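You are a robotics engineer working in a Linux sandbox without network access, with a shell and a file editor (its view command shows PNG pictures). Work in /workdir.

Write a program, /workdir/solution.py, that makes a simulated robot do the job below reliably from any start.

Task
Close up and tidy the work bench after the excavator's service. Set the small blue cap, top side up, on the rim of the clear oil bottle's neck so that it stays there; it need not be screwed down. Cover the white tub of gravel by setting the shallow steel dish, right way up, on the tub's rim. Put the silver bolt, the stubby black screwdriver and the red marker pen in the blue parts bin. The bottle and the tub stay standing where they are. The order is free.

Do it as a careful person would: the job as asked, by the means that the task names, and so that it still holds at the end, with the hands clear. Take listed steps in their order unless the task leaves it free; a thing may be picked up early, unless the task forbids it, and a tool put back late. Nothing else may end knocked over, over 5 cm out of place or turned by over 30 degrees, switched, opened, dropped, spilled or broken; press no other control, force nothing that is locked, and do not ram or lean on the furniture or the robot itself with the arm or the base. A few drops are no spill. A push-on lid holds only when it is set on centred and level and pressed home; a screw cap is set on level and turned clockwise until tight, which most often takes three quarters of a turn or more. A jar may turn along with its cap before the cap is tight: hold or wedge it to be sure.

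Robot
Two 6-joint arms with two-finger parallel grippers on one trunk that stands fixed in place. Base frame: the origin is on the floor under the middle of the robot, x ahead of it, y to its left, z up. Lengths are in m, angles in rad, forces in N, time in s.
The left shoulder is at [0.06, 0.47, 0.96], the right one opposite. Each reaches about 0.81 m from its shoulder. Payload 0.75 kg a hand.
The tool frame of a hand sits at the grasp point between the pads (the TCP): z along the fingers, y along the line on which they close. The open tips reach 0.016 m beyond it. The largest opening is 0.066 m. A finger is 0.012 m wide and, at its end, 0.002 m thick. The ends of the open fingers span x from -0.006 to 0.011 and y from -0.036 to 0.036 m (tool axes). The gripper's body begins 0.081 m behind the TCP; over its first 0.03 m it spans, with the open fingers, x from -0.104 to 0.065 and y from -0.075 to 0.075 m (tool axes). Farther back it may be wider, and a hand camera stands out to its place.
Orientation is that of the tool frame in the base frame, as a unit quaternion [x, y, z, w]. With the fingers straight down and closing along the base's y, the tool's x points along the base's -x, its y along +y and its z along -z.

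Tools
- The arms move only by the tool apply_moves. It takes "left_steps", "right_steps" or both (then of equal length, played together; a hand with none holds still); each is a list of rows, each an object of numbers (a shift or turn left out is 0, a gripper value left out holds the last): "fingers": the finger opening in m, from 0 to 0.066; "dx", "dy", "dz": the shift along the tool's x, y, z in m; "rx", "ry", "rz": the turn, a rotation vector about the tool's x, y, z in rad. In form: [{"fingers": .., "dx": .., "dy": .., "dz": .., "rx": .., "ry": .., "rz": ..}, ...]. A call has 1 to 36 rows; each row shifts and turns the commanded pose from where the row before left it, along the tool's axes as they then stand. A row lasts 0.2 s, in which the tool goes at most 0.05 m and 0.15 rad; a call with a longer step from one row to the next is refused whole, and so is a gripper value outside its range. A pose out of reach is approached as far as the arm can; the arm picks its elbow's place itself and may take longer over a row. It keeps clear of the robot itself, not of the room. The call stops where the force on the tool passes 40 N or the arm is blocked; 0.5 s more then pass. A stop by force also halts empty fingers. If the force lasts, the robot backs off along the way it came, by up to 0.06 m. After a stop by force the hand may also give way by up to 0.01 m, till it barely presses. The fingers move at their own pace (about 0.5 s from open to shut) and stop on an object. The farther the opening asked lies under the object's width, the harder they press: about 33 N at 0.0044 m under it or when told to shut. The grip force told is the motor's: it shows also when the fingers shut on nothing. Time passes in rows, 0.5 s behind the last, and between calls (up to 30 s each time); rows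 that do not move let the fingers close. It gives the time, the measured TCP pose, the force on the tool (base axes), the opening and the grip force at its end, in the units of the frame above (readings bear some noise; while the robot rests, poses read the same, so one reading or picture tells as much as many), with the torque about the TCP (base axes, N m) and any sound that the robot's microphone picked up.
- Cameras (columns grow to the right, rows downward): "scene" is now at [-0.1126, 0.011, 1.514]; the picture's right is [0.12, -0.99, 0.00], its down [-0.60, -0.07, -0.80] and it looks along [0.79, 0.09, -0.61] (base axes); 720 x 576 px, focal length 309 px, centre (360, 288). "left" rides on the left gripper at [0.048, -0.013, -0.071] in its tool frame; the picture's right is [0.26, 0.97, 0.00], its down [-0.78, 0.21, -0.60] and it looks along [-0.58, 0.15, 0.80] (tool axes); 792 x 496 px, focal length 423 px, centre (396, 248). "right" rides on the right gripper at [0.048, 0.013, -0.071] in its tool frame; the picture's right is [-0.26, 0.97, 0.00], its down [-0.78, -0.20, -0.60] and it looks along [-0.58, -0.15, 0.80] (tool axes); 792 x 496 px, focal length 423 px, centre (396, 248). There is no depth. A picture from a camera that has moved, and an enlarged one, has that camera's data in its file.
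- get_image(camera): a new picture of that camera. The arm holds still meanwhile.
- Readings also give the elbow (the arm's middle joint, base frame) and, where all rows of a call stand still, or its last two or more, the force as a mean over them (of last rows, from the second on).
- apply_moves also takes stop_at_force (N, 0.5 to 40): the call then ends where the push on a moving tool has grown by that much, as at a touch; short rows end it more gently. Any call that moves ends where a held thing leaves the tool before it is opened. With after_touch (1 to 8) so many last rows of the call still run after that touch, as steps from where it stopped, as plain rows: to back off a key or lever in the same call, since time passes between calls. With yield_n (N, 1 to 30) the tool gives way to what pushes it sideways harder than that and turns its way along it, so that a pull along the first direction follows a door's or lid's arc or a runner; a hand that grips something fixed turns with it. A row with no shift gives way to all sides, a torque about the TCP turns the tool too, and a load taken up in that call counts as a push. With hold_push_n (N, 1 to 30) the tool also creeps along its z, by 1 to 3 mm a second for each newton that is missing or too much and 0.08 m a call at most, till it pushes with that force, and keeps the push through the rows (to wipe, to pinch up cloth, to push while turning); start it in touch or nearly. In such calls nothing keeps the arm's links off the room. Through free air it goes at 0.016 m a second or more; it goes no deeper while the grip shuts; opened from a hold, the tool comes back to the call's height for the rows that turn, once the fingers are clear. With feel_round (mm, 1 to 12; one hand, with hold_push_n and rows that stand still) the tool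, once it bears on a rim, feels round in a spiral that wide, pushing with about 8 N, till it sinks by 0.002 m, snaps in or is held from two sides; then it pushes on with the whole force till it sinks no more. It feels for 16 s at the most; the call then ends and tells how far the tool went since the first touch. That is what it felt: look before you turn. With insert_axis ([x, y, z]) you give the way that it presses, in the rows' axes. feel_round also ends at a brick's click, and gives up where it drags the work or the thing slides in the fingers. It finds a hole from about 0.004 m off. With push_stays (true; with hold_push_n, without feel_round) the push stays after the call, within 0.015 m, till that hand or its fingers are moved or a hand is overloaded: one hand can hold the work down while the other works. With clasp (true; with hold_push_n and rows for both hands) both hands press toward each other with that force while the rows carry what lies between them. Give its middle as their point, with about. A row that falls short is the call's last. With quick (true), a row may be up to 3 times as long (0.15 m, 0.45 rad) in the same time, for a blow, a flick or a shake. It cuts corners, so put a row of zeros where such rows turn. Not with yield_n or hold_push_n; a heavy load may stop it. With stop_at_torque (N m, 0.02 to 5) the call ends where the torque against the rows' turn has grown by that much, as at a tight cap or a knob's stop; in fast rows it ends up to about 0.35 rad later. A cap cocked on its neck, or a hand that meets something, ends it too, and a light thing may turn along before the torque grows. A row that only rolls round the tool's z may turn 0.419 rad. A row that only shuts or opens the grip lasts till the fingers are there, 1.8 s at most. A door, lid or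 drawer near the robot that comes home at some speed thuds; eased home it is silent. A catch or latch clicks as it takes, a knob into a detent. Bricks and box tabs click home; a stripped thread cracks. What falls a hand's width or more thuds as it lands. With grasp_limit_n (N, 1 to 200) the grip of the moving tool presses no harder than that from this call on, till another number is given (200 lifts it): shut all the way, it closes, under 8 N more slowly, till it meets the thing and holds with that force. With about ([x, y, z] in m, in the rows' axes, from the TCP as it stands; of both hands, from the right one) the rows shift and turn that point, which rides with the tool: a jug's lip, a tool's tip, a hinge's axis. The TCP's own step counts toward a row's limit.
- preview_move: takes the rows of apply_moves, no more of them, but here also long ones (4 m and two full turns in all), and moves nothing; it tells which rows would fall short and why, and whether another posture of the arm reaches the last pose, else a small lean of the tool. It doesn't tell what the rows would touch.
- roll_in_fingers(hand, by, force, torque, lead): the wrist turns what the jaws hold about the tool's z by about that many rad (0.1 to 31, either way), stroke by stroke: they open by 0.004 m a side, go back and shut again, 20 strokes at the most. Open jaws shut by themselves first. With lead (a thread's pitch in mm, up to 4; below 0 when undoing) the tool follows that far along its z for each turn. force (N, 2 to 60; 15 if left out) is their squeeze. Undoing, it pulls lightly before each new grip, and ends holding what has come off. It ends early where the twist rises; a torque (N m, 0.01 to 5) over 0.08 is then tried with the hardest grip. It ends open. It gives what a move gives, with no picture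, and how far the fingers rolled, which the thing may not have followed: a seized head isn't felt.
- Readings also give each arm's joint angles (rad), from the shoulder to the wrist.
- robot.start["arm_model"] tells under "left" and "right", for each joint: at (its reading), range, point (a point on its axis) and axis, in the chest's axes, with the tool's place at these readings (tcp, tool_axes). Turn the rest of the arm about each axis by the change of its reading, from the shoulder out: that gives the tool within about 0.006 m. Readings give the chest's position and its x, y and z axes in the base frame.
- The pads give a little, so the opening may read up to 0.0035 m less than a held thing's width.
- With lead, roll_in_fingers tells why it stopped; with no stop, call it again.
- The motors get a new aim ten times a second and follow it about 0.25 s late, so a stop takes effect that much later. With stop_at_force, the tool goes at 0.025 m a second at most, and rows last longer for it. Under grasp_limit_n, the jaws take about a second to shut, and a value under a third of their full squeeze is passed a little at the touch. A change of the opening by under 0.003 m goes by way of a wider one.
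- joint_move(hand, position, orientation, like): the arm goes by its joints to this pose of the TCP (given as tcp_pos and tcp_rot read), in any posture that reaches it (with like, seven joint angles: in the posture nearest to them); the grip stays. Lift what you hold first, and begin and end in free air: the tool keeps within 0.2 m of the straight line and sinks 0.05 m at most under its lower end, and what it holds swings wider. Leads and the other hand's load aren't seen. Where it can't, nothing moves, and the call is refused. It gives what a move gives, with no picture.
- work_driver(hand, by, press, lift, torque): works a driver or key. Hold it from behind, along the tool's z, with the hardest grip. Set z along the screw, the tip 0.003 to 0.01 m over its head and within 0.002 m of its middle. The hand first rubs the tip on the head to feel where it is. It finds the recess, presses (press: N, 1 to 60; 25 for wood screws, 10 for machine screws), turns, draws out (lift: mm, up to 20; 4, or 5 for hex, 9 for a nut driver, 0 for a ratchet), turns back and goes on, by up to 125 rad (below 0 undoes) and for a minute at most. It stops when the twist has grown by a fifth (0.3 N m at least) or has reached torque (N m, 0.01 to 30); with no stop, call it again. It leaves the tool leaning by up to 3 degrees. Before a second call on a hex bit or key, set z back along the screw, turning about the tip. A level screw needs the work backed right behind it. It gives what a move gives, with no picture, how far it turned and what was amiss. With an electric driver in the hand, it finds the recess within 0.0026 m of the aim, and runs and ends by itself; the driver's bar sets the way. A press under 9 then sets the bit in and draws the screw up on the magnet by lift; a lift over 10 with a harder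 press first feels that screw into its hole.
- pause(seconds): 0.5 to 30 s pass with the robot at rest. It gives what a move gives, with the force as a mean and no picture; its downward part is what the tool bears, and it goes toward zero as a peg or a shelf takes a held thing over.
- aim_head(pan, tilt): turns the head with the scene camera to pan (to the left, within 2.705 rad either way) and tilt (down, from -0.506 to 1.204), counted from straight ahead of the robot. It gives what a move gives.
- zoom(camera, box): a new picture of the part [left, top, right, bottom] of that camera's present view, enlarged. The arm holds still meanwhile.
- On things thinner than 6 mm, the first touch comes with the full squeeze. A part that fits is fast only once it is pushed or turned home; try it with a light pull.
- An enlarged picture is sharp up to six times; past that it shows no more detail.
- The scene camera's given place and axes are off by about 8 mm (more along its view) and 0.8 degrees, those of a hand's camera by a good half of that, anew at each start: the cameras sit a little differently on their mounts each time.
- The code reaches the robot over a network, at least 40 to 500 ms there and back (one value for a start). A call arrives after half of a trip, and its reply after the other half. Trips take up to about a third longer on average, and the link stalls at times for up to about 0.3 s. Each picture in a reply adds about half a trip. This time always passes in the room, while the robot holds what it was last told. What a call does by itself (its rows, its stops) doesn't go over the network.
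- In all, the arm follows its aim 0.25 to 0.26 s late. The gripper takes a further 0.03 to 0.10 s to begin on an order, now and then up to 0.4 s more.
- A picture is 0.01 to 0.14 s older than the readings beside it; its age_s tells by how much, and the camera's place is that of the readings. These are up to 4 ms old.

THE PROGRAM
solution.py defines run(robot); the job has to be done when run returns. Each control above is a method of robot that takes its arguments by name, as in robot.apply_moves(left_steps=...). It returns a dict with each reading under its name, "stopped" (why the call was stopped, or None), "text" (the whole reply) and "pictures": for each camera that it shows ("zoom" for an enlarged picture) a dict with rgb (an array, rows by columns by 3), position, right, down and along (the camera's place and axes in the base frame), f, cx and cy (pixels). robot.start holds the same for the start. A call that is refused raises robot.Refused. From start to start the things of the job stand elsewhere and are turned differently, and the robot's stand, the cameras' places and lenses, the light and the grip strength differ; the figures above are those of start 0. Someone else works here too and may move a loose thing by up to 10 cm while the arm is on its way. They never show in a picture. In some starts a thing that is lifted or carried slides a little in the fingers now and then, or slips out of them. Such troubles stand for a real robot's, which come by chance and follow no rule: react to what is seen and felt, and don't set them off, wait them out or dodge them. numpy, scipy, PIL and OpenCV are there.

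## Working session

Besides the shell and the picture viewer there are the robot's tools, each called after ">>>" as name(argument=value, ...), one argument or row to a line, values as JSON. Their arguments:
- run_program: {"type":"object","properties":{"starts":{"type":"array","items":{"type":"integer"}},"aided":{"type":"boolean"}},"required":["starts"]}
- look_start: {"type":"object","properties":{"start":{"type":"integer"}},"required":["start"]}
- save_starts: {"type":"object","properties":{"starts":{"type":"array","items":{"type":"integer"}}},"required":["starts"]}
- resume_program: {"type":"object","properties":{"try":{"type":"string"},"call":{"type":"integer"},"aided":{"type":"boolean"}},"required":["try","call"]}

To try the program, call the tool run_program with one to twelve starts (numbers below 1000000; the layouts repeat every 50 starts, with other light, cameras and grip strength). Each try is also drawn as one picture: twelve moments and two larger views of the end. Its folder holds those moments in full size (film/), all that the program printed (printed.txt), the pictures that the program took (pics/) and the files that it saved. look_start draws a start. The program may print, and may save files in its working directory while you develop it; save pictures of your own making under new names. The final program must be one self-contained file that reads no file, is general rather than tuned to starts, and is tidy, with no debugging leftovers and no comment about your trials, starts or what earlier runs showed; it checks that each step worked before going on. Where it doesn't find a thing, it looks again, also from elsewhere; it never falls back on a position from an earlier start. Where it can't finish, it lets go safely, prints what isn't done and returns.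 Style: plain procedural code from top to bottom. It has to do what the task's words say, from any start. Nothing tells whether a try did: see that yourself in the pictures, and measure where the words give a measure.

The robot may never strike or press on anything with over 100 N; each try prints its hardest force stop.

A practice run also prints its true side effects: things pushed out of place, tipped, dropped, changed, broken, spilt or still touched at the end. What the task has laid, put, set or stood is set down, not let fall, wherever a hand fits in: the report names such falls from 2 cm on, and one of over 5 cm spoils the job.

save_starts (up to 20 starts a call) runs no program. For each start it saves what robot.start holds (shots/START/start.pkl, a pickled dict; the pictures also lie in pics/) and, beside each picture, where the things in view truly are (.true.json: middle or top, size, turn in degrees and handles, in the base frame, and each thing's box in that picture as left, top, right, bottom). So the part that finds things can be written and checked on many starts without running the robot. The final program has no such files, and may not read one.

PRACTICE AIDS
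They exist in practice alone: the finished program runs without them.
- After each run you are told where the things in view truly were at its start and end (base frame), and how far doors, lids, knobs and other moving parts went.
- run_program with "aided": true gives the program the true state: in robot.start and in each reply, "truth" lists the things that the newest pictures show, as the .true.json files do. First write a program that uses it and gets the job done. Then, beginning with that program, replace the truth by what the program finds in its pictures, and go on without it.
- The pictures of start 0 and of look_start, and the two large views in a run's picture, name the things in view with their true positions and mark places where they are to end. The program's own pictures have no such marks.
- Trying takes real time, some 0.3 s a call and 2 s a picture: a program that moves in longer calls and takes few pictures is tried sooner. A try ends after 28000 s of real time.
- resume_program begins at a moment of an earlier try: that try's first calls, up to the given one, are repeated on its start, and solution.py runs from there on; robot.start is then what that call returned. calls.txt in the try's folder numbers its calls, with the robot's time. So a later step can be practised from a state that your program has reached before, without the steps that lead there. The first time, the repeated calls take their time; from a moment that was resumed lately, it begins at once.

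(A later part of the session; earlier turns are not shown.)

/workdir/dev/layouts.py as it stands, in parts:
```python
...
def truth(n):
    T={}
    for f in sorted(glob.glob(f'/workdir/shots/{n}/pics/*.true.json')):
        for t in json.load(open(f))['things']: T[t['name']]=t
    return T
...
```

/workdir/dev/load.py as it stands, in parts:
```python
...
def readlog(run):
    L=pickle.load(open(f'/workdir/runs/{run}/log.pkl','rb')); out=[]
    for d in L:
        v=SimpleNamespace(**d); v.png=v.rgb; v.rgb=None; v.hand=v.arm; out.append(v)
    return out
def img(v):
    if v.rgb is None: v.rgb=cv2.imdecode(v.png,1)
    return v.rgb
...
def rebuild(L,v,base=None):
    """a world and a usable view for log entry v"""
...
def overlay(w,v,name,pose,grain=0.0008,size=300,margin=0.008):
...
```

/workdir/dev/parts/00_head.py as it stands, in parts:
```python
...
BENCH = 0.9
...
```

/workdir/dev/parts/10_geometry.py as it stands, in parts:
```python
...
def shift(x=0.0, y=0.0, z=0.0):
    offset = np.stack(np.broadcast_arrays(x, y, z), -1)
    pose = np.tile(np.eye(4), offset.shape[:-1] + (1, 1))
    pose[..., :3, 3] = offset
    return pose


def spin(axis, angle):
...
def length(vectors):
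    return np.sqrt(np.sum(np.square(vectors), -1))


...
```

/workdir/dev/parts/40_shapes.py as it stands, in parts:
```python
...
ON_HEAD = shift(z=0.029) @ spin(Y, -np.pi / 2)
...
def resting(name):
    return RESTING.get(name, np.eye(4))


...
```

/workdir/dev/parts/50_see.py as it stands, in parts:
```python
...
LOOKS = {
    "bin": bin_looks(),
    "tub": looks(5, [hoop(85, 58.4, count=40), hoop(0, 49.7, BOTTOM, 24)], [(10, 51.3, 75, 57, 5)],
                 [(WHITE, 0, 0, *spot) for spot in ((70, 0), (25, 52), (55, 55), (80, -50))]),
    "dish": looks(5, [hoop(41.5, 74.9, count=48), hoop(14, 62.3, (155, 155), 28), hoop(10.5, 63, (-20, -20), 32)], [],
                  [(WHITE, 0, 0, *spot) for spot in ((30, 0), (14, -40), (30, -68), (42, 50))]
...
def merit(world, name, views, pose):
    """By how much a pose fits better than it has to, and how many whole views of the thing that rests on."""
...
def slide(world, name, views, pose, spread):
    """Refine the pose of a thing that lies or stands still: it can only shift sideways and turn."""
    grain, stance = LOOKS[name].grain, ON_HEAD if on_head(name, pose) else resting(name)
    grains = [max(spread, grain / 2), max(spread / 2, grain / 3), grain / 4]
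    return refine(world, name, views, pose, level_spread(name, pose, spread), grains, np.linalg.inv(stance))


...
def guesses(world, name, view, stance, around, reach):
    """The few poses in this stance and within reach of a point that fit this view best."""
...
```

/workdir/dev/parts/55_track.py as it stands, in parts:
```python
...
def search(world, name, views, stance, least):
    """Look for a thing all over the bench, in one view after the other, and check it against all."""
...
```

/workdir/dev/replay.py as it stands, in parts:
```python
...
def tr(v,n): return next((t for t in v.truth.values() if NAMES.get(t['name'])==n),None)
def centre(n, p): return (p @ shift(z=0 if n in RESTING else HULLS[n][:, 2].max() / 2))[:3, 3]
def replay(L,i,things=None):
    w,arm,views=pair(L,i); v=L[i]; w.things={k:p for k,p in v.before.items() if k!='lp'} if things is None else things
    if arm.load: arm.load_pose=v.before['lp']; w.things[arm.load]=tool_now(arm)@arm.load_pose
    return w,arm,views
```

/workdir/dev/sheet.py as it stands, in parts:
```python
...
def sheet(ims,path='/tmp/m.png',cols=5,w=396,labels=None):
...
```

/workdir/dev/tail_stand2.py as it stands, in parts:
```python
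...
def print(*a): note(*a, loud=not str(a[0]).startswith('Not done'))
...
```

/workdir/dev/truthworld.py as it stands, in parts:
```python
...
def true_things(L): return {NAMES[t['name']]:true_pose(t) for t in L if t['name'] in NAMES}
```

```bash
cd /workdir/dev; cat replay.py load.py; echo ------; cat /tmp/st.py; echo -----; cat /tmp/st2.py; echo -----; cat /tmp/st3.py; echo ----; cat tail_stand2.py; cat find2.py; ls -la ../runs/044_*/log.pkl ../runs/040_*/log.pkl
```

```text
exec(open('/workdir/dev/load.py').read())
def tr(v,n): return next((t for t in v.truth.values() if NAMES.get(t['name'])==n),None)
def centre(n, p): return (p @ shift(z=0 if n in RESTING else HULLS[n][:, 2].max() / 2))[:3, 3]
def replay(L,i,things=None):
    w,arm,views=pair(L,i); v=L[i]; w.things={k:p for k,p in v.before.items() if k!='lp'} if things is None else things
    if arm.load: arm.load_pose=v.before['lp']; w.things[arm.load]=tool_now(arm)@arm.load_pose
    return w,arm,views
import glob,pickle,sys,time,json
sys.path.insert(0,'/workdir/dev')
for _f in sorted(glob.glob('/workdir/dev/parts/[0-8]*.py')): exec(compile(open(_f).read().replace('    if not edges:\n','    DEBUG[5:] = [pixels, fit, visible]\n    if not edges:\n').replace('    return colour_score, share.sum(1)','    DEBUG[:5] = [pixels, 0, fit, visible & facing, points]\n    return colour_score, share.sum(1)'),_f,'exec'))
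DEBUG=[0]*8
np.set_printoptions(precision=3,suppress=True,linewidth=200)
from sheet import sheet
exec(open('/workdir/dev/truthworld.py').read())
def readlog(run):
    L=pickle.load(open(f'/workdir/runs/{run}/log.pkl','rb')); out=[]
    for d in L:
        v=SimpleNamespace(**d); v.png=v.rgb; v.rgb=None; v.hand=v.arm; out.append(v)
    return out
def img(v):
    if v.rgb is None: v.rgb=cv2.imdecode(v.png,1)
    return v.rgb
def draw(im,v,P,col=(255,0,0),closed=False,dots=False):
    uv=np.round(project(v,P).clip(-9999,9999)*16).astype('i4')
    if dots:
        for p in uv: cv2.circle(im,tuple(map(int,p)),24,col,-1,cv2.LINE_AA,4)
    else: cv2.polylines(im,[uv],closed,col,1,cv2.LINE_AA,4)
def rebuild(L,v,base=None):
    """a world and a usable view for log entry v"""
    arms={h:SimpleNamespace(hand=h,**a) for h,a in v.arms.items()}
    new=hasattr(v,'before')
    w=SimpleNamespace(arms=arms,things=dict(v.things) if new else true_things(v.truth.values()),random=np.random.default_rng(0),lost=set(),bench=getattr(v,'scene_bench',None))
    img(v); v.arm=arms[v.hand] if v.hand else None
    v.postures={h:(a.joints,a.gap) for h,a in arms.items()}
    v.bench=None if new else bench_colour(v)
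    if new and v.tag=='survey':
        for a in arms.values(): a.bench=getattr(a,'bench',None)
    return w
def pair(L,i):
    w=rebuild(L,L[i+1]); rebuild(L,L[i]); L[i].arm=w.arms[L[i].hand]
    return w,L[i].arm,[L[i+1],L[i]]
def overlay(w,v,name,pose,grain=0.0008,size=300,margin=0.008):
    P=windows(w,[v],name,pose,margin,grain)
    if not P: return None
    P=P[0]; c,sh,o=evidence(name,P,pose[None]); px,_,fit,vis,_,sp,sf,sv=DEBUG
    k=size/max(P.rgb.shape[:2]); im=np.zeros((size,size,3),'u1'); b=cv2.resize(P.rgb,None,fx=k,fy=k,interpolation=cv2.INTER_CUBIC)[:size,:size]; im[:b.shape[0],:b.shape[1]]=b
    for p,f,ok in zip((px[0]+.5)*k-.5,fit[0],vis[0]):
        if ok: cv2.circle(im,tuple(map(int,np.round(p*16))),20,(0,255,0) if f>0.5 else (255,255,0) if f>0.25 else (255,0,0),-1,cv2.LINE_AA,4)
    for p,f,ok in zip((sp[0]+.5)*k-.5,sf[0],sv[0]):
        if ok: cv2.circle(im,tuple(map(int,np.round(p*16))),44,(0,255,255) if f>0.5 else (255,0,255),1,cv2.LINE_AA,4)
    return im,c[0],sh[0],o[0]
def survey_of(run):
    L=readlog(run); w=rebuild(L,L[0]); V=[L[0]]
    for v in L[1:]:
        if v.tag!='survey': break
        post={h:(a['joints'],a['gap']) for h,a in v.arms.items()}
        img(v); v.arm=w.arms[v.hand]; v.postures=post; v.bench=bench_colour(v)
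        if v.bench is None: v.bench=V[-1].bench
        V.append(v)
    return w,V
RUNS=['010_start3']+[f'011_start{n}' for n in (0,1,2,4,6,7,8,9,11,13,16,19)]
def crop(im,px,pad=12):
    lo,hi=px.min(0)-pad,px.max(0)+pad; n=int((hi-lo).max()); return cv2.getRectSubPix(im,(n,n),tuple(map(float,np.round((lo+hi)/2))))
def big(im,w): return cv2.resize(im,(w,w),interpolation=cv2.INTER_CUBIC)
------
exec(open('/workdir/dev/replay.py').read())
L=readlog('039_start179')
V=[v for v in L if v.tag=='stock' and v.n<152]
V=[v for v in V if not v.hand][-1:]+[v for v in V if v.hand]
w=rebuild(L,V[0]); t=tr(V[-1],'bolt'); print(t,len(V))
for v in V[1:]:
    post={h:(a['joints'],a['gap']) for h,a in v.arms.items()}; img(v); v.arm=w.arms[v.hand]; v.postures=post; v.bench=None
pose=shift(t['centre'][0]-0.002,t['centre'][1]-0.003,BENCH+0.029)@spin(Y,-np.pi/2)
pose=refine(w,'bolt',V,pose,[0,0.003,0.003,0,0,0]); print(pose[:3,3],merit(w,'bolt',V,pose))
ims=[];lab=[]
for v in V:
    o=overlay(w,v,'bolt',pose,size=220,margin=0.02)
    if o is not None and o[2]>0.1: ims.append(o[0]); lab.append('%.2f %.2f %.2f'%o[1:])
sheet(ims,cols=6,w=220,labels=lab)
-----
exec(open('/workdir/dev/replay.py').read())
L=readlog('039_start179')
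for lo,hi in ((0,152),(152,178)):
    V=[v for v in L if v.tag=='stock' and lo<=v.n<hi]
    V=[v for v in V if not v.hand][-1:]+[v for v in V if v.hand]
    w=rebuild(L,V[0]); 
    for v in V[1:]:
        post={h:(a['joints'],a['gap']) for h,a in v.arms.items()}; img(v); v.arm=w.arms[v.hand]; v.postures=post; v.bench=None
    w.lost={'bolt'}; t=time.time(); search(w,'bolt',V); print(len(V),w.lost,w.things['bolt'][:3,3],w.things['bolt'][2,0],merit(w,'bolt',V,w.things['bolt']),time.time()-t)
    for v in V:
        g=guesses(w,'bolt',v,ON_HEAD,(0.5,0),1.0); print(v.hand,[(p[:2,3].round(3).tolist(),round(merit(w,'bolt',[v],p)[0],2)) for p in g])
w.failures=[]; w.second_legs={}; w.free_area = ConvexHull(np.vstack([carried(pose, HULLS[name])[:, :2] for name, pose in w.things.items()]))
for a in w.arms.values(): a.load=None
p=plan_move(w,'bolt',1.03); print(p and (p.arm.hand,p.site,p.cost,p.worst,[g is p.grip for g in GRIPS['bolt']],(w.things['bolt']@p.tool)))
-----
exec(open('/workdir/dev/replay.py').read())
import os
runs=[os.path.basename(p) for p in sorted(glob.glob('/workdir/runs/'+sys.argv[1]))]
for r in runs:
    L=readlog(r); V=[v for v in L if v.tag=='survey']; V=V[-1:]+V[:-1] if V[0].hand else V
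    k=next(v for v in L if v.tag!='survey')
    w=rebuild(L,V[0]); w.things=dict(k.things); w.lost=set()
    for v in V[1:]:
        post={h:(a['joints'],a['gap']) for h,a in v.arms.items()}; img(v); v.arm=w.arms[v.hand]; v.postures=post; v.bench=None
    M=[];S=[]
    for v in V[::2]:
        g=list(guesses(w,'bolt',v,ON_HEAD,(0.5,0),1.0))
        p,m=best_guess(w,'bolt',V[::2],g); M.append((round(m,2),p[:2,3].round(2).tolist())); S.append(round(best_guess(w,'bolt',[v],g)[1],2))
    print(r,max(M),'single',max(S),flush=True)
----

# ======== development tail: logging only
import pickle, time
np.set_printoptions(precision=1, suppress=True, linewidth=200)
LOG = []; TRUTH = {}; FRESH = []; CLOCK = [0.0]; NOTES = open('notes.txt', 'w'); COUNT = [0]; T0 = [0]
def note(*a, loud=False):
    s = f'[{COUNT[0]} t={CLOCK[0]:.0f} c={time.process_time() - T0[0]:.0f}] ' + ' '.join(f'{x:.2f}' if isinstance(x, float) else str(x) for x in a)
    NOTES.write(s + '\n'); NOTES.flush()
    if loud: _print(s, flush=True)
_print = print
def print(*a): note(*a, loud=not str(a[0]).startswith('Not done'))
class Spy:
    def __init__(s, r): s.r = r; s.start = r.start; s.Refused = r.Refused; s.take(r.start)
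    def take(s, rep):
        if rep.get('pictures'):
            FRESH[:] = rep.get('truth', [])
            for t in FRESH: TRUTH[t['name']] = t
        CLOCK[0] = rep.get('time', CLOCK[0])
    def __getattr__(s, k):
        def f(**kw):
            rep = getattr(s.r, k)(**kw); s.take(rep); COUNT[0] += 1
            t = rep.get('text', '')
            if 'sound' in t or 'heard' in t or rep.get('stopped'): note('   TEXT', rep.get('stopped'), [l[:120] for l in t.split('\n') if 'sound' in l or 'heard' in l])
            return rep
        return f
PENDING = []
def keep(world, tag):
    for view, truth, fresh, n in PENDING:
        d = dict(vars(view)); d['rgb'] = cv2.imencode('.png', view.rgb, [cv2.IMWRITE_PNG_COMPRESSION, 1])[1]
        d['arm'] = view.arm and view.arm.hand
        d.update(scene_given=world.scene_given, scene_error=world.scene_error, tag=tag, n=n, truth=truth, fresh=fresh, things=dict(world.things), before=dict(BEFORE), lost=set(world.lost), scene_bench=getattr(world, 'bench', None),
                 arms={h: dict(joints=view.postures[h][0], gap=view.postures[h][1], load=a.load, load_pose=a.load_pose, error=a.error, mount=a.mount, bench=a.bench) for h, a in world.arms.items()})
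        LOG.append(d)
    PENDING.clear()
BEFORE = {}
def wrap(name, after=None, before=None):
    f = globals()[name]
    def g(*a, **k):
        if before: before(*a, **k)
        r = None
        try:
            r = f(*a, **k); return r
        finally:
            if after: after(r, *a, **k)
    globals()[name] = g
def pend(v, *a):
    if v is not None: PENDING.append((v, dict(TRUTH), [t['name'] for t in FRESH], COUNT[0]))
for _n in ('hand_view', 'scene_close_up', 'bench_view'): wrap(_n, pend)
def tr(n):
    return next((t for t in TRUTH.values() if NAMES.get(t['name']) == n), None)
def centre(n, p): return (p @ shift(z=0 if n in RESTING else HULLS[n][:, 2].max() / 2))[:3, 3]
def err(w, n):
    t = tr(n)
    return '' if t is None else f"err {(centre(n, w.things[n]) - t['centre']) * 1000} z {t['centre'][2] * 1000:.0f} tilt {t['tilt']}"
def after_look(r, w, arm, name):
    views = [p[0] for p in PENDING]; keep(w, name)
    s = ''
    for n in dict.fromkeys([name] + [arm.load] * bool(arm.load)):
        R = [merit(w, n, [v], w.things[n]) for v in views]
        st = step_between(BEFORE[n], w.things[n]) if n != arm.load else step_between(BEFORE['lp'], arm.load_pose)
        s += f' | {n} ' + ' '.join('%.2f/%.1f' % x for x in R) + f' moved {length(st[:3]) * 1000:.1f}mm {np.degrees(length(st[3:])):.0f}d ' + err(w, n)
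    for n in w.things:
        if n not in (name, arm.load) and n in BEFORE and apart(BEFORE[n], w.things[n]) > 0.004: s += f' | ALSO {n} {length((BEFORE[n] - w.things[n])[:3, 3]) * 1000:.0f}mm ' + err(w, n)
    note('  look', len(LOG) - 2, 'tcp', (tool_now(arm)[:3, 3] * 1000).round(), 'gap %.1f' % (arm.gap * 1000), s, w.lost or '')
def before_look(w, arm, name): BEFORE.clear(); BEFORE.update(w.things, lp=arm.load_pose)
wrap('look', after_look, before_look)
wrap('survey', lambda r, w: keep(w, 'survey'))
wrap('take_stock', lambda r, w: (keep(w, 'stock'), note('stock', w.lost, {n: bool(is_done(w, n)) for n in GOALS})))
wrap('search', lambda r, w, n, views, *a: note(' search', n, n in w.lost and 'LOST' or '%.2f/%.1f ' % merit(w, n, views, w.things[n]) + err(w, n)))
wrap('plan_move', lambda p, w, n, lim: note('PLAN', n, *((p.arm.hand, p.site, 'g%d' % [g is p.grip for g in GRIPS[n]].index(True), 'cost', float(p.cost), 'worst', float(p.worst), 'lean', np.degrees(np.arccos(-(w.things[n] @ p.tool)[2, 2])).round()) if p else ('NONE',))))
wrap('plan_draw', lambda p, w, n, lim: note('DRAW for', n, p and (p.arm.hand, p.draw[:2, 3] * 1000)))
wrap('settle', lambda r, w, arm, tool, *a: note('    settle', step_between(tool, tool_now(arm))[:3] * 1000))
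wrap('set_fingers', lambda r, w, arm, gap: note('    fingers', '%.1f -> %.1f' % (gap * 1000, arm.gap * 1000)))
_run = run
def run(robot):
    T0[0] = time.process_time(); t1 = time.time()
    try:
        _run(Spy(robot))
    finally:
        pickle.dump(LOG, open('log.pkl', 'wb')); print('end: real', round(time.time() - t1), 'views', len(LOG))
# ---- practice only: first stand the bolt on its head, then let the program deal with it
STAND = [0]
_sdp = set_down_pose
def set_down_pose(world, arm, name, grip, held, site, values):
    if STAND[0] != 1: return _sdp(world, arm, name, grip, held, site, values)
    area = world.free_area
    places = (area.min_bound + area.max_bound + values[:, 1:3] * (area.max_bound - area.min_bound)) / 2
    pose = shift(*places.T, BENCH) @ spin(Z, 1.2 * np.pi * values[:, 0]) @ ON_HEAD
    outside = carried(pose, HULLS[name])[..., :2] @ area.equations[:, :2].T + area.equations[:, 2]
    terms = [np.maximum(1 + outside.max((1, 2)) / 0.01, 0), 2.0 * over_bin(world, pose)]
    return pose, np.column_stack([visit_strains(world, arm, name, grip, pose @ np.linalg.inv(held), held, []), *terms])
_np = next_plan
def next_plan(world, tries):
    if STAND[0] == 0:
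        STAND[0] = 1
        P = [plan_legs(world, 'bolt', [(a, GRIPS['bolt'][0], 'bench')]) for a in world.arms.values() for _ in range(2)]
        p = min(P, key=lambda p: p.cost); note('STAND', p.cost, p.worst, loud=True)
        if p.worst > 1.3: raise Setback('no stand plan')
        attempt(carry_out, world, p); STAND[0] = 2
        note('stood', tr('bolt'), world.lost, loud=True)
        world.lost.add('bolt')
        for arm in world.arms.values(): park(world, arm); set_fingers(world, arm, FULL_GAP)
        LOG[:] = [d for d in LOG if d['tag'] == 'survey']; PENDING.clear(); tour(world, SURVEY[1::2]); tour(world, SURVEY[::2]); keep(world, 'stock'); raise Setback('pictures taken')
    if is_done(world, 'bolt') or tries['bolt'] > 3: raise Setback('test over')
    for limit in (1.03, 1.3):
        p = 'bolt' not in world.lost and plan_move(world, 'bolt', limit)
        if p: tries['bolt'] += 1; return p
    return None
exec(open('/workdir/dev/replay.py').read())
import os
runs=[os.path.basename(p) for p in sorted(glob.glob('/workdir/runs/'+sys.argv[1]))]
for r in runs[int(sys.argv[2])::2]:
    L=readlog(r); V=[v for v in L if v.tag=='survey']; V=V[-1:]+V[:-1] if V[0].hand else V
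    w=rebuild(L,V[0]); w.things={}; w.lost=set(LOOKS); line=r[4:]; E={}
    for v in V[1:]:
        post={h:(a['joints'],a['gap']) for h,a in v.arms.items()}; img(v); v.arm=w.arms[v.hand]; v.postures=post; v.bench=None
    for n in LOOKS:
        search(w,n,V,resting(n),0.15)
        if n in w.lost: line+=f' |{n[:4]} LOST'; continue
        m,s=merit(w,n,V,w.things[n]); t=tr(V[0],n); E[n]=(centre(n,w.things[n])-t['centre'])[:2]*1000 if t else np.full(2,np.nan)
        line+=f' |{n[:4]} {m/s:.2f} {merit(w,n,V[:1],w.things[n])[0]:5.2f}'
    mid=np.nanmedian(list(E.values()),0); print(line,' err',np.array([length(e-mid) for e in E.values()]).round(0),flush=True)
-rw-r--r-- 1 agent agent 10116549 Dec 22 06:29 ../runs/040_start100/log.pkl
-rw-r--r-- 1 agent agent 28953505 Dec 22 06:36 ../runs/040_start103/log.pkl
-rw-r--r-- 1 agent agent 33081548 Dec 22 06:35 ../runs/040_start107/log.pkl
-rw-r--r-- 1 agent agent 10428471 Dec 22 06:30 ../runs/040_start110/log.pkl
-rw-r--r-- 1 agent agent 33098423 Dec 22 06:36 ../runs/040_start114/log.pkl
-rw-r--r-- 1 agent agent 38084751 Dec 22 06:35 ../runs/040_start121/log.pkl
-rw-r--r-- 1 agent agent 23627226 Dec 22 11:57 ../runs/044_start131/log.pkl
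-rw-r--r-- 1 agent agent 24281363 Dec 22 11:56 ../runs/044_start137/log.pkl
-rw-r--r-- 1 agent agent 24209899 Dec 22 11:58 ../runs/044_start153/log.pkl
-rw-r--r-- 1 agent agent 24014705 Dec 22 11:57 ../runs/044_start157/log.pkl
-rw-r--r-- 1 agent agent 24259688 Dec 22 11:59 ../runs/044_start162/log.pkl
-rw-r--r-- 1 agent agent 23418354 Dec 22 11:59 ../runs/044_start164/log.pkl
-rw-r--r-- 1 agent agent 10211263 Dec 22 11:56 ../runs/044_start169/log.pkl
-rw-r--r-- 1 agent agent 24000967 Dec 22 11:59 ../runs/044_start276/log.pkl
-rw-r--r-- 1 agent agent 10320235 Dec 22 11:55 ../runs/044_start288/log.pkl
-rw-r--r-- 1 agent agent 23792799 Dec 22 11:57 ../runs/044_start326/log.pkl
```

```bash
cd /workdir/dev; cp -r parts /tmp/parts_v8; cat > stock.py <<'EOF'
exec(open('/workdir/dev/replay.py').read())
def prep(L,V):
    w=rebuild(L,V[0])
    for v in V[1:]:
        post={h:(a['joints'],a['gap']) for h,a in v.arms.items()}; img(v); v.arm=w.arms[v.hand]; v.postures=post; v.bench=None
    return w
def stock_of(run):
    L=readlog(run); S=[v for v in L if v.tag=='stock']
    sc=[v for v in S if not v.hand]; H=[v for v in S if v.hand]
    V=[sc[0]]+H; w=prep(L,V); rebuild(L,sc[-1])
    return L,w,[sc[0]]+H[:6],[sc[-1]]+H[6:]+H[:6]
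def surv(run):
    L=readlog(run); V=[v for v in L if v.tag=='survey']; V=V[-1:]+V[:-1] if V[0].hand else V
    return L,prep(L,V),V
def offset(w,v):
    return np.median([(centre(n,w.things[n])-tr(v,n)['centre'])[:2] for n in ('cap','marker','tub','bottle','dish') if n in w.things and tr(v,n)],0)
STANDING=['044_start%d'%n for n in (326,157,164,162,131)]
EOF
cat > /tmp/s1.py <<'EOF'
exec(open('/workdir/dev/stock.py').read())
ims=[];lab=[]
for r in STANDING:
    L,w,V1,V2=stock_of(r); t=tr(V2[0],'bolt'); o=offset(w,V2[0])
    pose=shift(*(np.array(t['centre'][:2])+o),BENCH)@ON_HEAD
    pose=slide(w,'bolt',V2,pose,0.002)
    print(r,t['centre'],t['tilt'],o,pose[:2,3]-t['centre'][:2],'m1 %.2f/%.1f'%merit(w,'bolt',V1,pose),'m2 %.2f/%.1f'%merit(w,'bolt',V2,pose))
    k=0
    for v in V2:
        ov=overlay(w,v,'bolt',pose,size=160,margin=0.015)
        if ov is not None and ov[2]>0.3 and k<8: ims.append(ov[0]); lab.append('%s %.2f %.1f %.2f'%((v.hand or 's')[0],*ov[1:])); k+=1
    while k<8: ims.append(np.zeros((160,160,3),'u1')); lab.append(''); k+=1
    for V in (V1,V2):
        w.lost={'bolt'}; t0=time.time(); search(w,'bolt',V,resting('bolt'),0.15); a='lying:'+('none' if w.lost else str(w.things['bolt'][:3,3]))
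        w.lost={'bolt'}; search(w,'bolt',V,ON_HEAD,0.3)
        print('   ',len(V),a,w.lost or (w.things['bolt'][:2,3]-pose[:2,3])*1000,round(time.time()-t0))
sheet(ims,cols=8,w=160,labels=lab)
EOF
python /tmp/s1.py
```

```text
044_start326 [0.301, -0.183, 0.928] 94 [0.002 0.003] [0.003 0.002] m1 -0.36/3.1 m2 -0.28/5.1
    7 lying:none {'bolt'} 7
    15 lying:none {'bolt'} 19
044_start157 [0.384, -0.039, 0.928] 94 [0.004 0.001] [0.005 0.001] m1 0.17/2.6 m2 0.03/4.5
    7 lying:none {'bolt'} 7
    15 lying:none {'bolt'} 19
044_start164 [0.469, 0.062, 0.928] 94 [ 0.    -0.001] [0.002 0.   ] m1 0.51/4.9 m2 0.58/5.9
    7 lying:none [ 0.055 -0.096] 4
    15 lying:none [-0.005  0.02 ] 11
044_start162 [0.363, -0.023, 0.928] 94 [ 0.005 -0.004] [ 0.007 -0.003] m1 0.07/2.3 m2 -0.26/4.2
    7 lying:none {'bolt'} 7
    15 lying:none {'bolt'} 19
044_start131 [0.431, 0.01, 0.928] 94 [-0.001 -0.003] [ 0.001 -0.002] m1 0.17/4.6 m2 0.18/5.9
    7 lying:none {'bolt'} 7
    15 lying:none {'bolt'} 21
```

View /tmp/m.png

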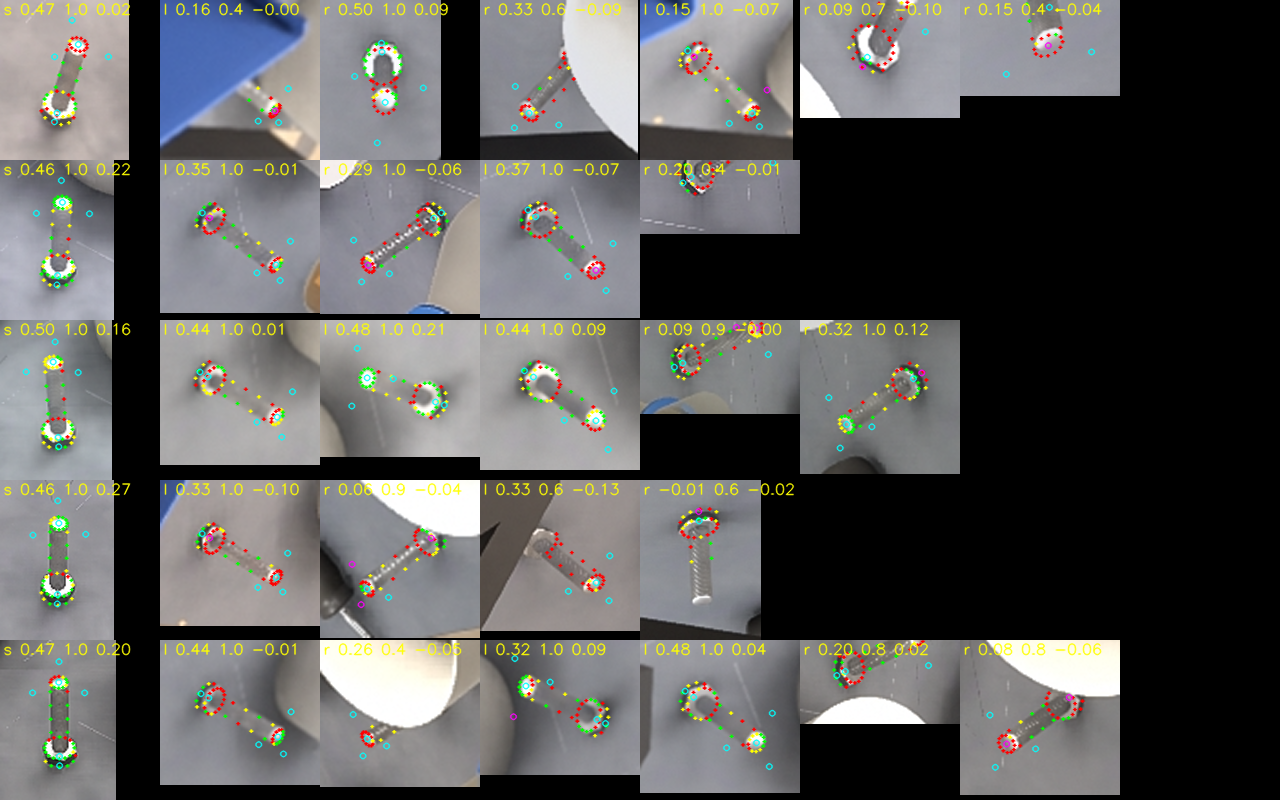

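```bash
cd /workdir/dev; cat > /tmp/s2.py <<'EOF'
exec(open('/workdir/dev/stock.py').read())
runs=(STANDING+['044_start%d'%n for n in (276,153,137)])[int(sys.argv[1])::2]
for r in runs:
    L,w,V1,V2=stock_of(r); t=tr(V2[0],'bolt'); o=offset(w,V2[0]); c=np.array(t['centre'][:2])+o
    print(r,t['tilt'])
    for i,v in enumerate(V2):
        out=[]
        for g in guesses(w,'bolt',v,ON_HEAD,(0.5,0),1.0):
            p=slide(w,'bolt',[v],g,0.0025); m=merit(w,'bolt',[v],p)[0]; true=length(p[:2,3]-c)<0.012
            if m>0.02 or true:
                q=slide(w,'bolt',V2,g,0.0025); M,S=merit(w,'bolt',V2,q)
                out.append('%s %.2f all %.2f/%.1f=%.2f'%('TRUE' if true else str(p[:2,3].round(2)),m,M,S,M/S+0.2))
        if out: print('  ',i,v.hand,out)
EOF
python /tmp/s2.py 0 > /tmp/o0 & python /tmp/s2.py 1 > /tmp/o1; wait; cat /tmp/o0 /tmp/o1
```

```text
044_start326 94
   0 None ['TRUE 0.33 all -0.28/5.1=0.14', '[0.49 0.24] 0.05 all -1.62/5.1=-0.12', '[ 0.54 -0.09] 0.07 all -1.21/4.1=-0.10']
   2 left ['[0.53 0.3 ] 0.05 all -2.64/8.3=-0.12', '[0.38 0.51] 0.07 all -1.88/4.5=-0.22']
   4 left ['TRUE 0.16 all -0.29/5.1=0.14', '[ 0.49 -0.05] 0.04 all -1.63/5.3=-0.11', '[ 0.55 -0.16] 0.10 all -0.22/1.8=0.08']
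   6 right ['[ 0.46 -0.43] 0.05 all -1.31/3.1=-0.23', '[ 0.44 -0.44] 0.05 all -0.16/0.8=-0.01', '[ 0.48 -0.42] 0.05 all -1.36/3.4=-0.20']
   7 right ['TRUE 0.23 all -0.28/5.1=0.14', '[ 0.34 -0.36] 0.08 all -0.60/1.8=-0.14']
   8 right ['TRUE 0.17 all -0.31/5.1=0.14', '[ 0.57 -0.13] 0.09 all -0.88/3.8=-0.03', '[ 0.47 -0.11] 0.06 all -1.70/5.2=-0.13']
   9 left ['[ 0.54 -0.18] 0.09 all -0.38/2.9=0.07', '[0.48 0.31] 0.05 all -1.96/5.0=-0.19']
   11 left ['[ 0.54 -0.18] 0.15 all -0.56/2.8=-0.00', '[ 0.34 -0.11] 0.07 all -2.02/4.5=-0.24', '[ 0.45 -0.17] 0.06 all -1.14/4.4=-0.06']
   12 right ['[ 0.3  -0.29] 0.10 all -0.00/1.5=0.20', '[ 0.51 -0.09] 0.14 all -1.06/4.0=-0.06']
   13 right ['[ 0.5 -0.1] 0.11 all -0.96/3.6=-0.07', '[ 0.61 -0.14] 0.03 all -2.12/5.6=-0.18']
   14 right ['[0.16 0.41] 0.04 all -0.50/1.8=-0.08', '[0.2  0.35] 0.06 all -0.62/1.6=-0.18']
044_start164 94
   0 None ['TRUE 0.34 all 0.58/5.9=0.30', '[0.64 0.21] 0.13 all -0.45/2.1=-0.01', '[0.63 0.22] 0.09 all -0.69/2.8=-0.05']
   1 left ['[0.77 0.43] 0.04 all -1.41/3.4=-0.21']
   2 left ['[0.59 0.47] 0.05 all -0.68/1.9=-0.16']
   3 left ['[0.65 0.22] 0.06 all -0.47/2.6=0.02']
   4 left ['TRUE 0.19 all 0.58/5.9=0.30', '[0.62 0.16] 0.05 all -0.81/3.5=-0.03', '[0.57 0.01] 0.04 all -0.43/1.2=-0.14']
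   6 right ['[ 0.49 -0.47] 0.08 all -1.48/3.7=-0.20', '[ 0.51 -0.46] 0.10 all -1.75/4.1=-0.22']
   7 right ['[ 0.52 -0.22] 0.02 all -3.25/6.9=-0.27']
   8 right ['[0.66 0.16] 0.11 all 0.10/0.8=0.32', '[0.53 0.12] 0.03 all -2.01/6.3=-0.12']
   9 left ['TRUE 0.26 all 0.58/5.9=0.30', '[0.69 0.13] 0.05 all -1.02/2.9=-0.16']
   10 left ['[0.7  0.15] 0.08 all -0.20/1.4=0.06', '[0.62 0.11] 0.10 all -0.40/2.4=0.03', '[0.6  0.22] 0.05 all -1.08/3.5=-0.11']
   11 left ['TRUE 0.19 all 0.58/5.9=0.30', '[0.43 0.15] 0.05 all -1.19/4.8=-0.05', '[0.45 0.14] 0.04 all -0.60/2.9=-0.01']
   12 right ['[0.66 0.18] 0.12 all 0.03/0.9=0.23', '[0.58 0.2 ] 0.08 all -1.40/4.3=-0.13', '[0.6  0.15] 0.03 all -1.20/4.7=-0.05']
   13 right ['[0.75 0.11] 0.06 all -1.27/3.8=-0.13', '[0.7  0.06] 0.08 all -1.31/3.6=-0.16']
   14 right ['TRUE 0.08 all 0.58/5.9=0.30', '[0.66 0.19] 0.09 all 0.01/1.0=0.21']
044_start131 94
   0 None ['TRUE 0.33 all 0.20/5.9=0.23', '[0.58 0.16] 0.15 all -1.05/3.8=-0.07']
   1 left ['[0.63 0.45] 0.08 all -2.07/6.4=-0.13']
   2 left ['[0.54 0.52] 0.03 all -0.38/1.8=-0.01']
   3 left ['[0.38 0.17] 0.03 all -1.18/3.5=-0.14', '[0.31 0.4 ] 0.09 all -0.19/0.7=-0.08']
   4 left ['TRUE 0.11 all 0.20/5.9=0.23', '[0.53 0.1 ] 0.04 all -1.17/4.7=-0.05', '[ 0.52 -0.09] 0.07 all -0.39/1.5=-0.07']
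   7 right ['[ 0.5  -0.23] 0.07 all -1.50/3.9=-0.19', '[ 0.3  -0.53] 0.04 all -1.57/4.1=-0.18']
   8 right ['TRUE 0.13 all 0.20/5.9=0.23', '[0.6  0.12] 0.12 all -0.18/1.9=0.11']
   9 left ['TRUE 0.12 all 0.19/5.9=0.23', '[0.57 0.1 ] 0.05 all -0.56/3.0=0.02', '[0.64 0.09] 0.07 all -1.06/3.3=-0.12']
   10 left ['[0.55 0.06] 0.09 all -0.78/3.9=-0.00', '[0.66 0.11] 0.05 all -1.55/4.3=-0.16']
   11 left ['TRUE 0.16 all 0.20/5.9=0.23']
   12 right ['[0.54 0.15] 0.10 all -1.20/4.3=-0.08', '[0.55 0.16] 0.09 all -1.18/4.5=-0.06']
   13 right ['[0.6 0.1] 0.13 all -0.26/1.7=0.05', '[0.66 0.32] 0.07 all -3.39/7.6=-0.24', '[ 0.66 -0.03] 0.06 all -2.72/6.1=-0.25']
   14 right ['TRUE 0.12 all 0.18/5.9=0.23', '[0.61 0.12] 0.10 all -0.15/1.8=0.12']
044_start153 0
   0 None ['[0.55 0.11] 0.12 all -0.91/3.4=-0.07']
   3 left ['[0.44 0.45] 0.06 all -0.20/1.5=0.07', '[0.25 0.26] 0.03 all -0.15/0.5=-0.07', '[0.25 0.29] 0.07 all -0.23/0.5=-0.21']
   4 left ['[0.48 0.02] 0.05 all -0.90/4.0=-0.02', '[0.57 0.04] 0.09 all -0.22/1.6=0.06', '[ 0.53 -0.11] 0.09 all -0.32/1.1=-0.10']
   6 right ['[ 0.8  -0.63] 0.03 all -2.44/7.0=-0.15', '[ 0.49 -0.44] 0.07 all -1.66/4.0=-0.22']
   7 right ['[ 0.26 -0.53] 0.04 all -1.09/3.0=-0.16']
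   8 right ['[0.57 0.07] 0.10 all -0.35/2.0=0.02', '[0.47 0.07] 0.03 all -1.29/4.1=-0.11']
   9 left ['[0.54 0.04] 0.07 all -0.82/3.1=-0.07', '[0.56 0.02] 0.12 all -0.29/2.0=0.05', '[ 0.57 -0.23] 0.04 all -2.17/5.3=-0.21']
   10 left ['[0.62 0.06] 0.05 all -1.93/5.3=-0.17', '[0.52 0.07] 0.07 all -0.98/3.1=-0.12']
   11 left ['[ 0.52 -0.6 ] 0.07 all -1.33/3.3=-0.20', '[0.49 0.01] 0.06 all -0.89/3.1=-0.08']
   12 right ['[0.48 0.09] 0.05 all -1.04/3.3=-0.11', '[ 0.58 -0.33] 0.10 all 0.09/0.6=0.35']
   13 right ['[ 0.62 -0.07] 0.10 all -1.84/5.2=-0.15', '[ 0.62 -0.05] 0.06 all -2.13/5.2=-0.21', '[0.62 0.  ] 0.03 all -0.78/3.0=-0.06']
   14 right ['[0.58 0.08] 0.09 all -0.27/1.9=0.06']
044_start157 94
   0 None ['TRUE 0.27 all 0.01/4.5=0.20', '[0.54 0.11] 0.13 all -0.73/2.4=-0.11']
   3 left ['[0.27 0.57] 0.06 all -1.12/2.8=-0.21', '[0.6  0.22] 0.06 all -1.62/4.1=-0.20']
   4 left ['TRUE 0.07 all 0.01/4.5=0.20', '[0.46 0.04] 0.07 all -1.26/4.5=-0.08', '[0.47 0.03] 0.08 all -0.72/3.5=-0.00']
   6 right ['[ 0.52 -0.43] 0.05 all -1.77/4.0=-0.24']
   7 right ['[ 0.35 -0.23] 0.06 all 0.02/0.8=0.22', '[ 0.27 -0.56] 0.07 all -1.27/3.2=-0.19']
   8 right ['[0.5  0.04] 0.08 all -0.76/3.1=-0.04', 'TRUE -0.11 all 0.03/4.5=0.21', '[0.56 0.07] 0.08 all -0.05/1.6=0.17']
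   9 left ['[0.48 0.01] 0.08 all -0.68/2.7=-0.05', '[0.53 0.05] 0.05 all -0.65/2.8=-0.03', '[0.52 0.05] 0.04 all -0.64/3.0=-0.02']
   10 left ['[0.71 0.22] 0.08 all -2.18/5.4=-0.20', '[0.61 0.16] 0.04 all -2.68/6.7=-0.20']
   11 left ['TRUE 0.11 all 0.01/4.5=0.20', '[0.56 0.02] 0.06 all -0.31/2.3=0.06', '[0.48 0.01] 0.07 all -0.54/2.5=-0.02']
   12 right ['[0.57 0.07] 0.07 all -0.19/1.8=0.09', '[ 0.45 -0.28] 0.06 all -1.08/3.0=-0.16', '[0.47 0.1 ] 0.03 all -1.29/3.9=-0.13']
   13 right ['[ 0.62 -0.06] 0.11 all -2.26/5.6=-0.20', '[0.61 0.03] 0.08 all -1.44/4.0=-0.16', '[ 0.62 -0.05] 0.06 all -2.11/5.3=-0.20']
   14 right ['[0.29 0.37] 0.09 all -0.82/2.5=-0.13', '[0.56 0.09] 0.10 all -0.11/1.7=0.13']
044_start162 94
   0 None ['TRUE 0.32 all -0.23/4.2=0.15', '[0.6  0.06] 0.12 all -0.49/2.9=0.03']
   2 left ['[0.49 0.46] 0.08 all -1.38/3.0=-0.27', '[0.5  0.45] 0.09 all -1.20/2.8=-0.24']
   4 left ['TRUE -0.04 all -0.24/4.2=0.14', '[0.65 0.03] 0.07 all -0.47/2.0=-0.03', '[ 0.54 -0.03] 0.12 all -1.63/5.1=-0.12']
   6 right ['[ 0.33 -0.56] 0.05 all -2.03/4.5=-0.25']
   7 right ['[ 0.59 -0.06] 0.05 all -1.17/4.1=-0.08', '[ 0.34 -0.43] 0.06 all -1.59/3.9=-0.21']
   8 right ['[0.63 0.01] 0.11 all 0.01/1.2=0.20', '[0.52 0.02] 0.03 all -1.60/5.4=-0.09']
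   9 left ['[0.65 0.  ] 0.10 all -0.53/2.3=-0.03', '[0.7 0.1] 0.08 all -1.05/3.3=-0.12', '[0.59 0.01] 0.03 all -0.33/2.0=0.04']
   10 left ['[ 0.56 -0.04] 0.12 all -0.66/3.3=0.00', '[0.66 0.02] 0.05 all -0.67/2.8=-0.04']
   11 left ['TRUE 0.20 all -0.25/4.2=0.14', '[ 0.53 -0.04] 0.06 all -1.66/5.1=-0.12']
   12 right ['[0.69 0.48] 0.06 all -1.68/4.4=-0.18', '[0.54 0.05] 0.05 all -0.68/3.3=-0.01']
   13 right ['[ 0.66 -0.01] 0.09 all -0.76/2.6=-0.09', '[ 0.64 -0.01] 0.06 all -0.09/1.3=0.13', '[0.81 0.29] 0.03 all -2.04/5.7=-0.16']
   14 right ['[0.53 0.04] 0.07 all -1.43/4.5=-0.11', '[ 0.42 -0.2 ] 0.03 all -1.00/2.9=-0.15']
044_start276 0
   0 None ['[ 0.52 -0.2 ] 0.11 all -0.70/3.3=-0.01', '[ 0.54 -0.09] 0.08 all -1.24/4.1=-0.10']
   2 left ['[0.51 0.43] 0.10 all -2.23/5.3=-0.22']
   3 left ['[0.3 0.5] 0.06 all -0.88/2.7=-0.13', '[0.35 0.44] 0.03 all -1.13/2.9=-0.19', '[0.51 0.21] 0.04 all -2.40/6.5=-0.17']
   4 left ['[ 0.49 -0.05] 0.06 all -1.41/4.8=-0.10', '[ 0.56 -0.16] 0.10 all -0.12/1.9=0.14']
   6 right ['[ 0.47 -0.43] 0.08 all -1.25/3.0=-0.21']
   7 right ['[ 0.35 -0.25] 0.02 all -1.08/3.2=-0.14', '[ 0.31 -0.36] 0.08 all -0.59/2.1=-0.08']
   8 right ['[ 0.31 -0.18] 0.11 all -2.20/5.8=-0.18', '[0.15 0.39] 0.09 all -0.48/1.7=-0.09']
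   9 left ['[ 0.54 -0.18] 0.13 all -0.38/2.3=0.04', '[0.46 0.29] 0.09 all -0.80/2.9=-0.07']
   10 left ['[0.57 0.  ] 0.08 all -2.67/6.2=-0.23', '[ 0.85 -0.42] 0.05 all -1.52/5.0=-0.11']
   11 left ['[ 0.35 -0.3 ] 0.06 all -0.66/2.0=-0.12', '[ 0.3 -0.3] 0.10 all -0.19/1.6=0.08', '[ 0.56 -0.17] 0.06 all -0.38/2.3=0.03']
   12 right ['[ 0.51 -0.09] 0.12 all -1.17/4.2=-0.08', '[ 0.29 -0.29] 0.07 all -0.19/1.6=0.08']
   13 right ['[ 0.49 -0.1 ] 0.09 all -1.31/3.7=-0.15', '[0.7  0.24] 0.06 all -2.23/6.0=-0.17', '[ 0.6  -0.14] 0.03 all -2.31/6.1=-0.18']
   14 right ['[0.15 0.41] 0.04 all -0.42/1.8=-0.04', '[0.29 0.04] 0.03 all -0.74/2.4=-0.11']
044_start137 0
   0 None ['[0.71 0.02] 0.03 all -0.99/3.4=-0.09', '[0.65 0.02] 0.10 all -0.45/2.5=0.02']
   2 left ['[0.35 0.55] 0.07 all -1.85/4.8=-0.19']
   3 left ['[0.56 0.12] 0.05 all -1.44/3.8=-0.18']
   4 left ['[ 0.59 -0.07] 0.12 all -1.67/6.2=-0.07', '[0.51 0.02] 0.09 all -1.74/5.4=-0.12', '[ 0.48 -0.  ] 0.06 all -2.52/6.4=-0.19']
   6 right ['[ 0.37 -0.52] 0.06 all -1.78/4.4=-0.20', '[ 0.5  -0.42] 0.10 all -1.71/3.9=-0.24']
   8 right ['[ 0.67 -0.01] 0.17 all -0.04/1.0=0.16', '[0.62 0.01] 0.11 all -0.67/2.6=-0.06', '[ 0.58 -0.  ] 0.06 all -1.40/5.2=-0.07']
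   9 left ['[ 0.59 -0.08] 0.07 all -1.79/5.8=-0.11']
   10 left ['[ 0.61 -0.07] 0.12 all -1.49/4.9=-0.10', '[0.61 0.03] 0.04 all -1.27/3.2=-0.20']
   11 left ['[ 0.44 -0.22] 0.10 all -0.46/1.8=-0.05', '[ 0.43 -0.21] 0.06 all -0.62/2.2=-0.09', '[ 0.37 -0.38] 0.03 all -1.49/4.0=-0.17']
   12 right ['[ 0.61 -0.02] 0.04 all -1.08/3.5=-0.11', '[0.67 0.57] 0.02 all -1.69/4.8=-0.15']
   13 right ['[ 0.69 -0.05] 0.09 all -0.46/2.1=-0.02', '[0.6  0.01] 0.06 all -0.55/3.1=0.03', '[ 0.66 -0.05] 0.10 all -0.04/1.0=0.16']
   14 right ['[ 0.43 -0.18] 0.09 all -0.86/3.0=-0.08']
```

```bash
cd /workdir/dev; (python find2.py '044_*' 0 > /tmp/o0 & python find2.py '044_*' 1 > /tmp/o1; wait; cat /tmp/o0 /tmp/o1)
cat > /tmp/s3.py <<'EOF'
exec(open('/workdir/dev/stock.py').read())
ims=[];lab=[]
for r,n in [a.split(':') for a in sys.argv[1:]]:
    L,w,V=surv('044_start'+r); w.things={}; w.lost=set(LOOKS)
    for m in LOOKS:
        if m!=n: search(w,m,V,resting(m),0.15)
    o=offset(w,V[0]); T=true_things(V[0].truth.values()); pose=shift(*o)@T[n]
    P=[slide(w,n,V,p,0.003) for p in (pose,pose@np.linalg.inv(resting(n))@spin(Z,np.pi)@resting(n))]
    pose=max(P,key=lambda p:merit(w,n,V,p)[0])
    print(r,n,tr(V[0],n),pose[:3,3],'%.2f/%.1f'%merit(w,n,V,pose))
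    k=0
    for v in V:
        ov=overlay(w,v,n,pose,size=200,margin=0.015,grain=LOOKS[n].grain/3)
        if ov is not None and ov[2]>0.15 and k<14: ims.append(ov[0]); lab.append('%s %.2f %.1f %.2f'%((v.hand or 's')[0],*ov[1:])); k+=1
    while k%7: ims.append(np.zeros((200,200,3),'u1')); lab.append(''); k+=1
sheet(ims,cols=7,w=200,labels=lab)
EOF
python /tmp/s3.py 276:screwdriver 288:screwdriver 288:dish
```

```text
start131 |bin 0.30  0.23 |tub 0.37  0.40 |dish 0.24  0.30 |bott 0.25  0.20 |cap 0.23  0.34 |mark 0.37  0.35 |scre 0.19  0.20 |bolt 0.18  0.25  err [1. 0. 0. 1. 2. 4. 1. 1.]
start153 |bin 0.30  0.26 |tub 0.43  0.44 |dish 0.26  0.32 |bott 0.26  0.36 |cap 0.25  0.36 |mark 0.33  0.29 |scre 0.23  0.12 |bolt 0.16  0.25  err [2. 1. 0. 3. 4. 5. 1. 0.]
start162 |bin 0.24  0.29 |tub 0.39  0.46 |dish 0.23  0.23 |bott 0.13  0.24 |cap 0.19  0.03 |mark 0.26  0.35 |scre 0.20  0.28 |bolt 0.14  0.23  err [1. 0. 1. 2. 3. 1. 1. 1.]
start169 |bin 0.30  0.32 |tub 0.40  0.35 |dish 0.25  0.26 |bott 0.27  0.24 |cap 0.29  0.35 |mark 0.28  0.29 |scre 0.21  0.33 |bolt 0.15  0.27  err [2. 1. 1. 3. 4. 3. 1. 0.]
start288 |bin 0.23  0.23 |tub 0.31  0.45 |dish 0.11  0.29 |bott 0.10  0.31 |cap 0.23  0.32 |mark 0.24  0.26 |scre 0.12  0.28 |bolt 0.15  0.23  err [3. 2. 1. 3. 4. 5. 2. 1.]
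start137 |bin 0.30  0.24 |tub 0.43  0.45 |dish 0.22  0.24 |bott 0.30  0.37 |cap 0.24  0.25 |mark 0.28  0.30 |scre 0.20  0.30 |bolt 0.17  0.23  err [3. 0. 1. 1. 1. 3. 0. 0.]
start157 |bin 0.35  0.32 |tub 0.39  0.46 |dish 0.27  0.32 |bott 0.28  0.06 |cap 0.21  0.34 |mark 0.33  0.30 |scre 0.15  0.38 |bolt 0.29  0.27  err [2. 0. 1. 1. 1. 3. 0. 0.]
start164 |bin 0.30  0.32 |tub 0.41  0.49 |dish 0.24  0.36 |bott 0.25  0.13 |cap 0.19  0.36 |mark 0.24  0.32 |scre 0.28  0.23 |bolt 0.31  0.30  err [1. 0. 1. 0. 1. 1. 1. 1.]
start276 |bin 0.23  0.27 |tub 0.36  0.39 |dish 0.19  0.27 |bott 0.10  0.34 |cap 0.22  0.32 |mark 0.22  0.20 |scre 0.05  0.20 |bolt 0.06  0.14  err [0. 1. 1. 2. 1. 4. 1. 1.]
start326 |bin 0.17  0.20 |tub 0.35  0.39 |dish 0.19  0.28 |bott 0.13  0.30 |cap 0.24  0.35 |mark 0.11  0.18 |scre 0.10  0.10 |bolt 0.09  0.21  err [2. 1. 1. 1. 1. 4. 2. 2.]
276 screwdriver {'name': 'stubby screwdriver', 'centre': [0.308, -0.067, 0.916], 'size': [0.095, 0.036, 0.033], 'yaw': 3.0, 'tilt': 0, 'foot_top_z': [0.9, 0.933], 'handles': [[0.282, -0.069, 0.916]]} [ 0.307 -0.065  0.913] 0.19/3.8
288 screwdriver {'name': 'stubby screwdriver', 'centre': [0.45, 0.284, 0.916], 'size': [0.095, 0.036, 0.033], 'yaw': -64.0, 'tilt': 0, 'foot_top_z': [0.9, 0.933], 'handles': [[0.439, 0.307, 0.916]]} [0.45  0.281 0.913] 0.71/5.7
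288 dish {'name': 'steel parts dish', 'centre': [0.67, 0.11, 0.921], 'size': [0.15, 0.146, 0.042], 'yaw': -90.0, 'tilt': 0, 'foot_top_z': [0.9, 0.942]} [0.67  0.105 0.9  ] 0.64/6.0
```

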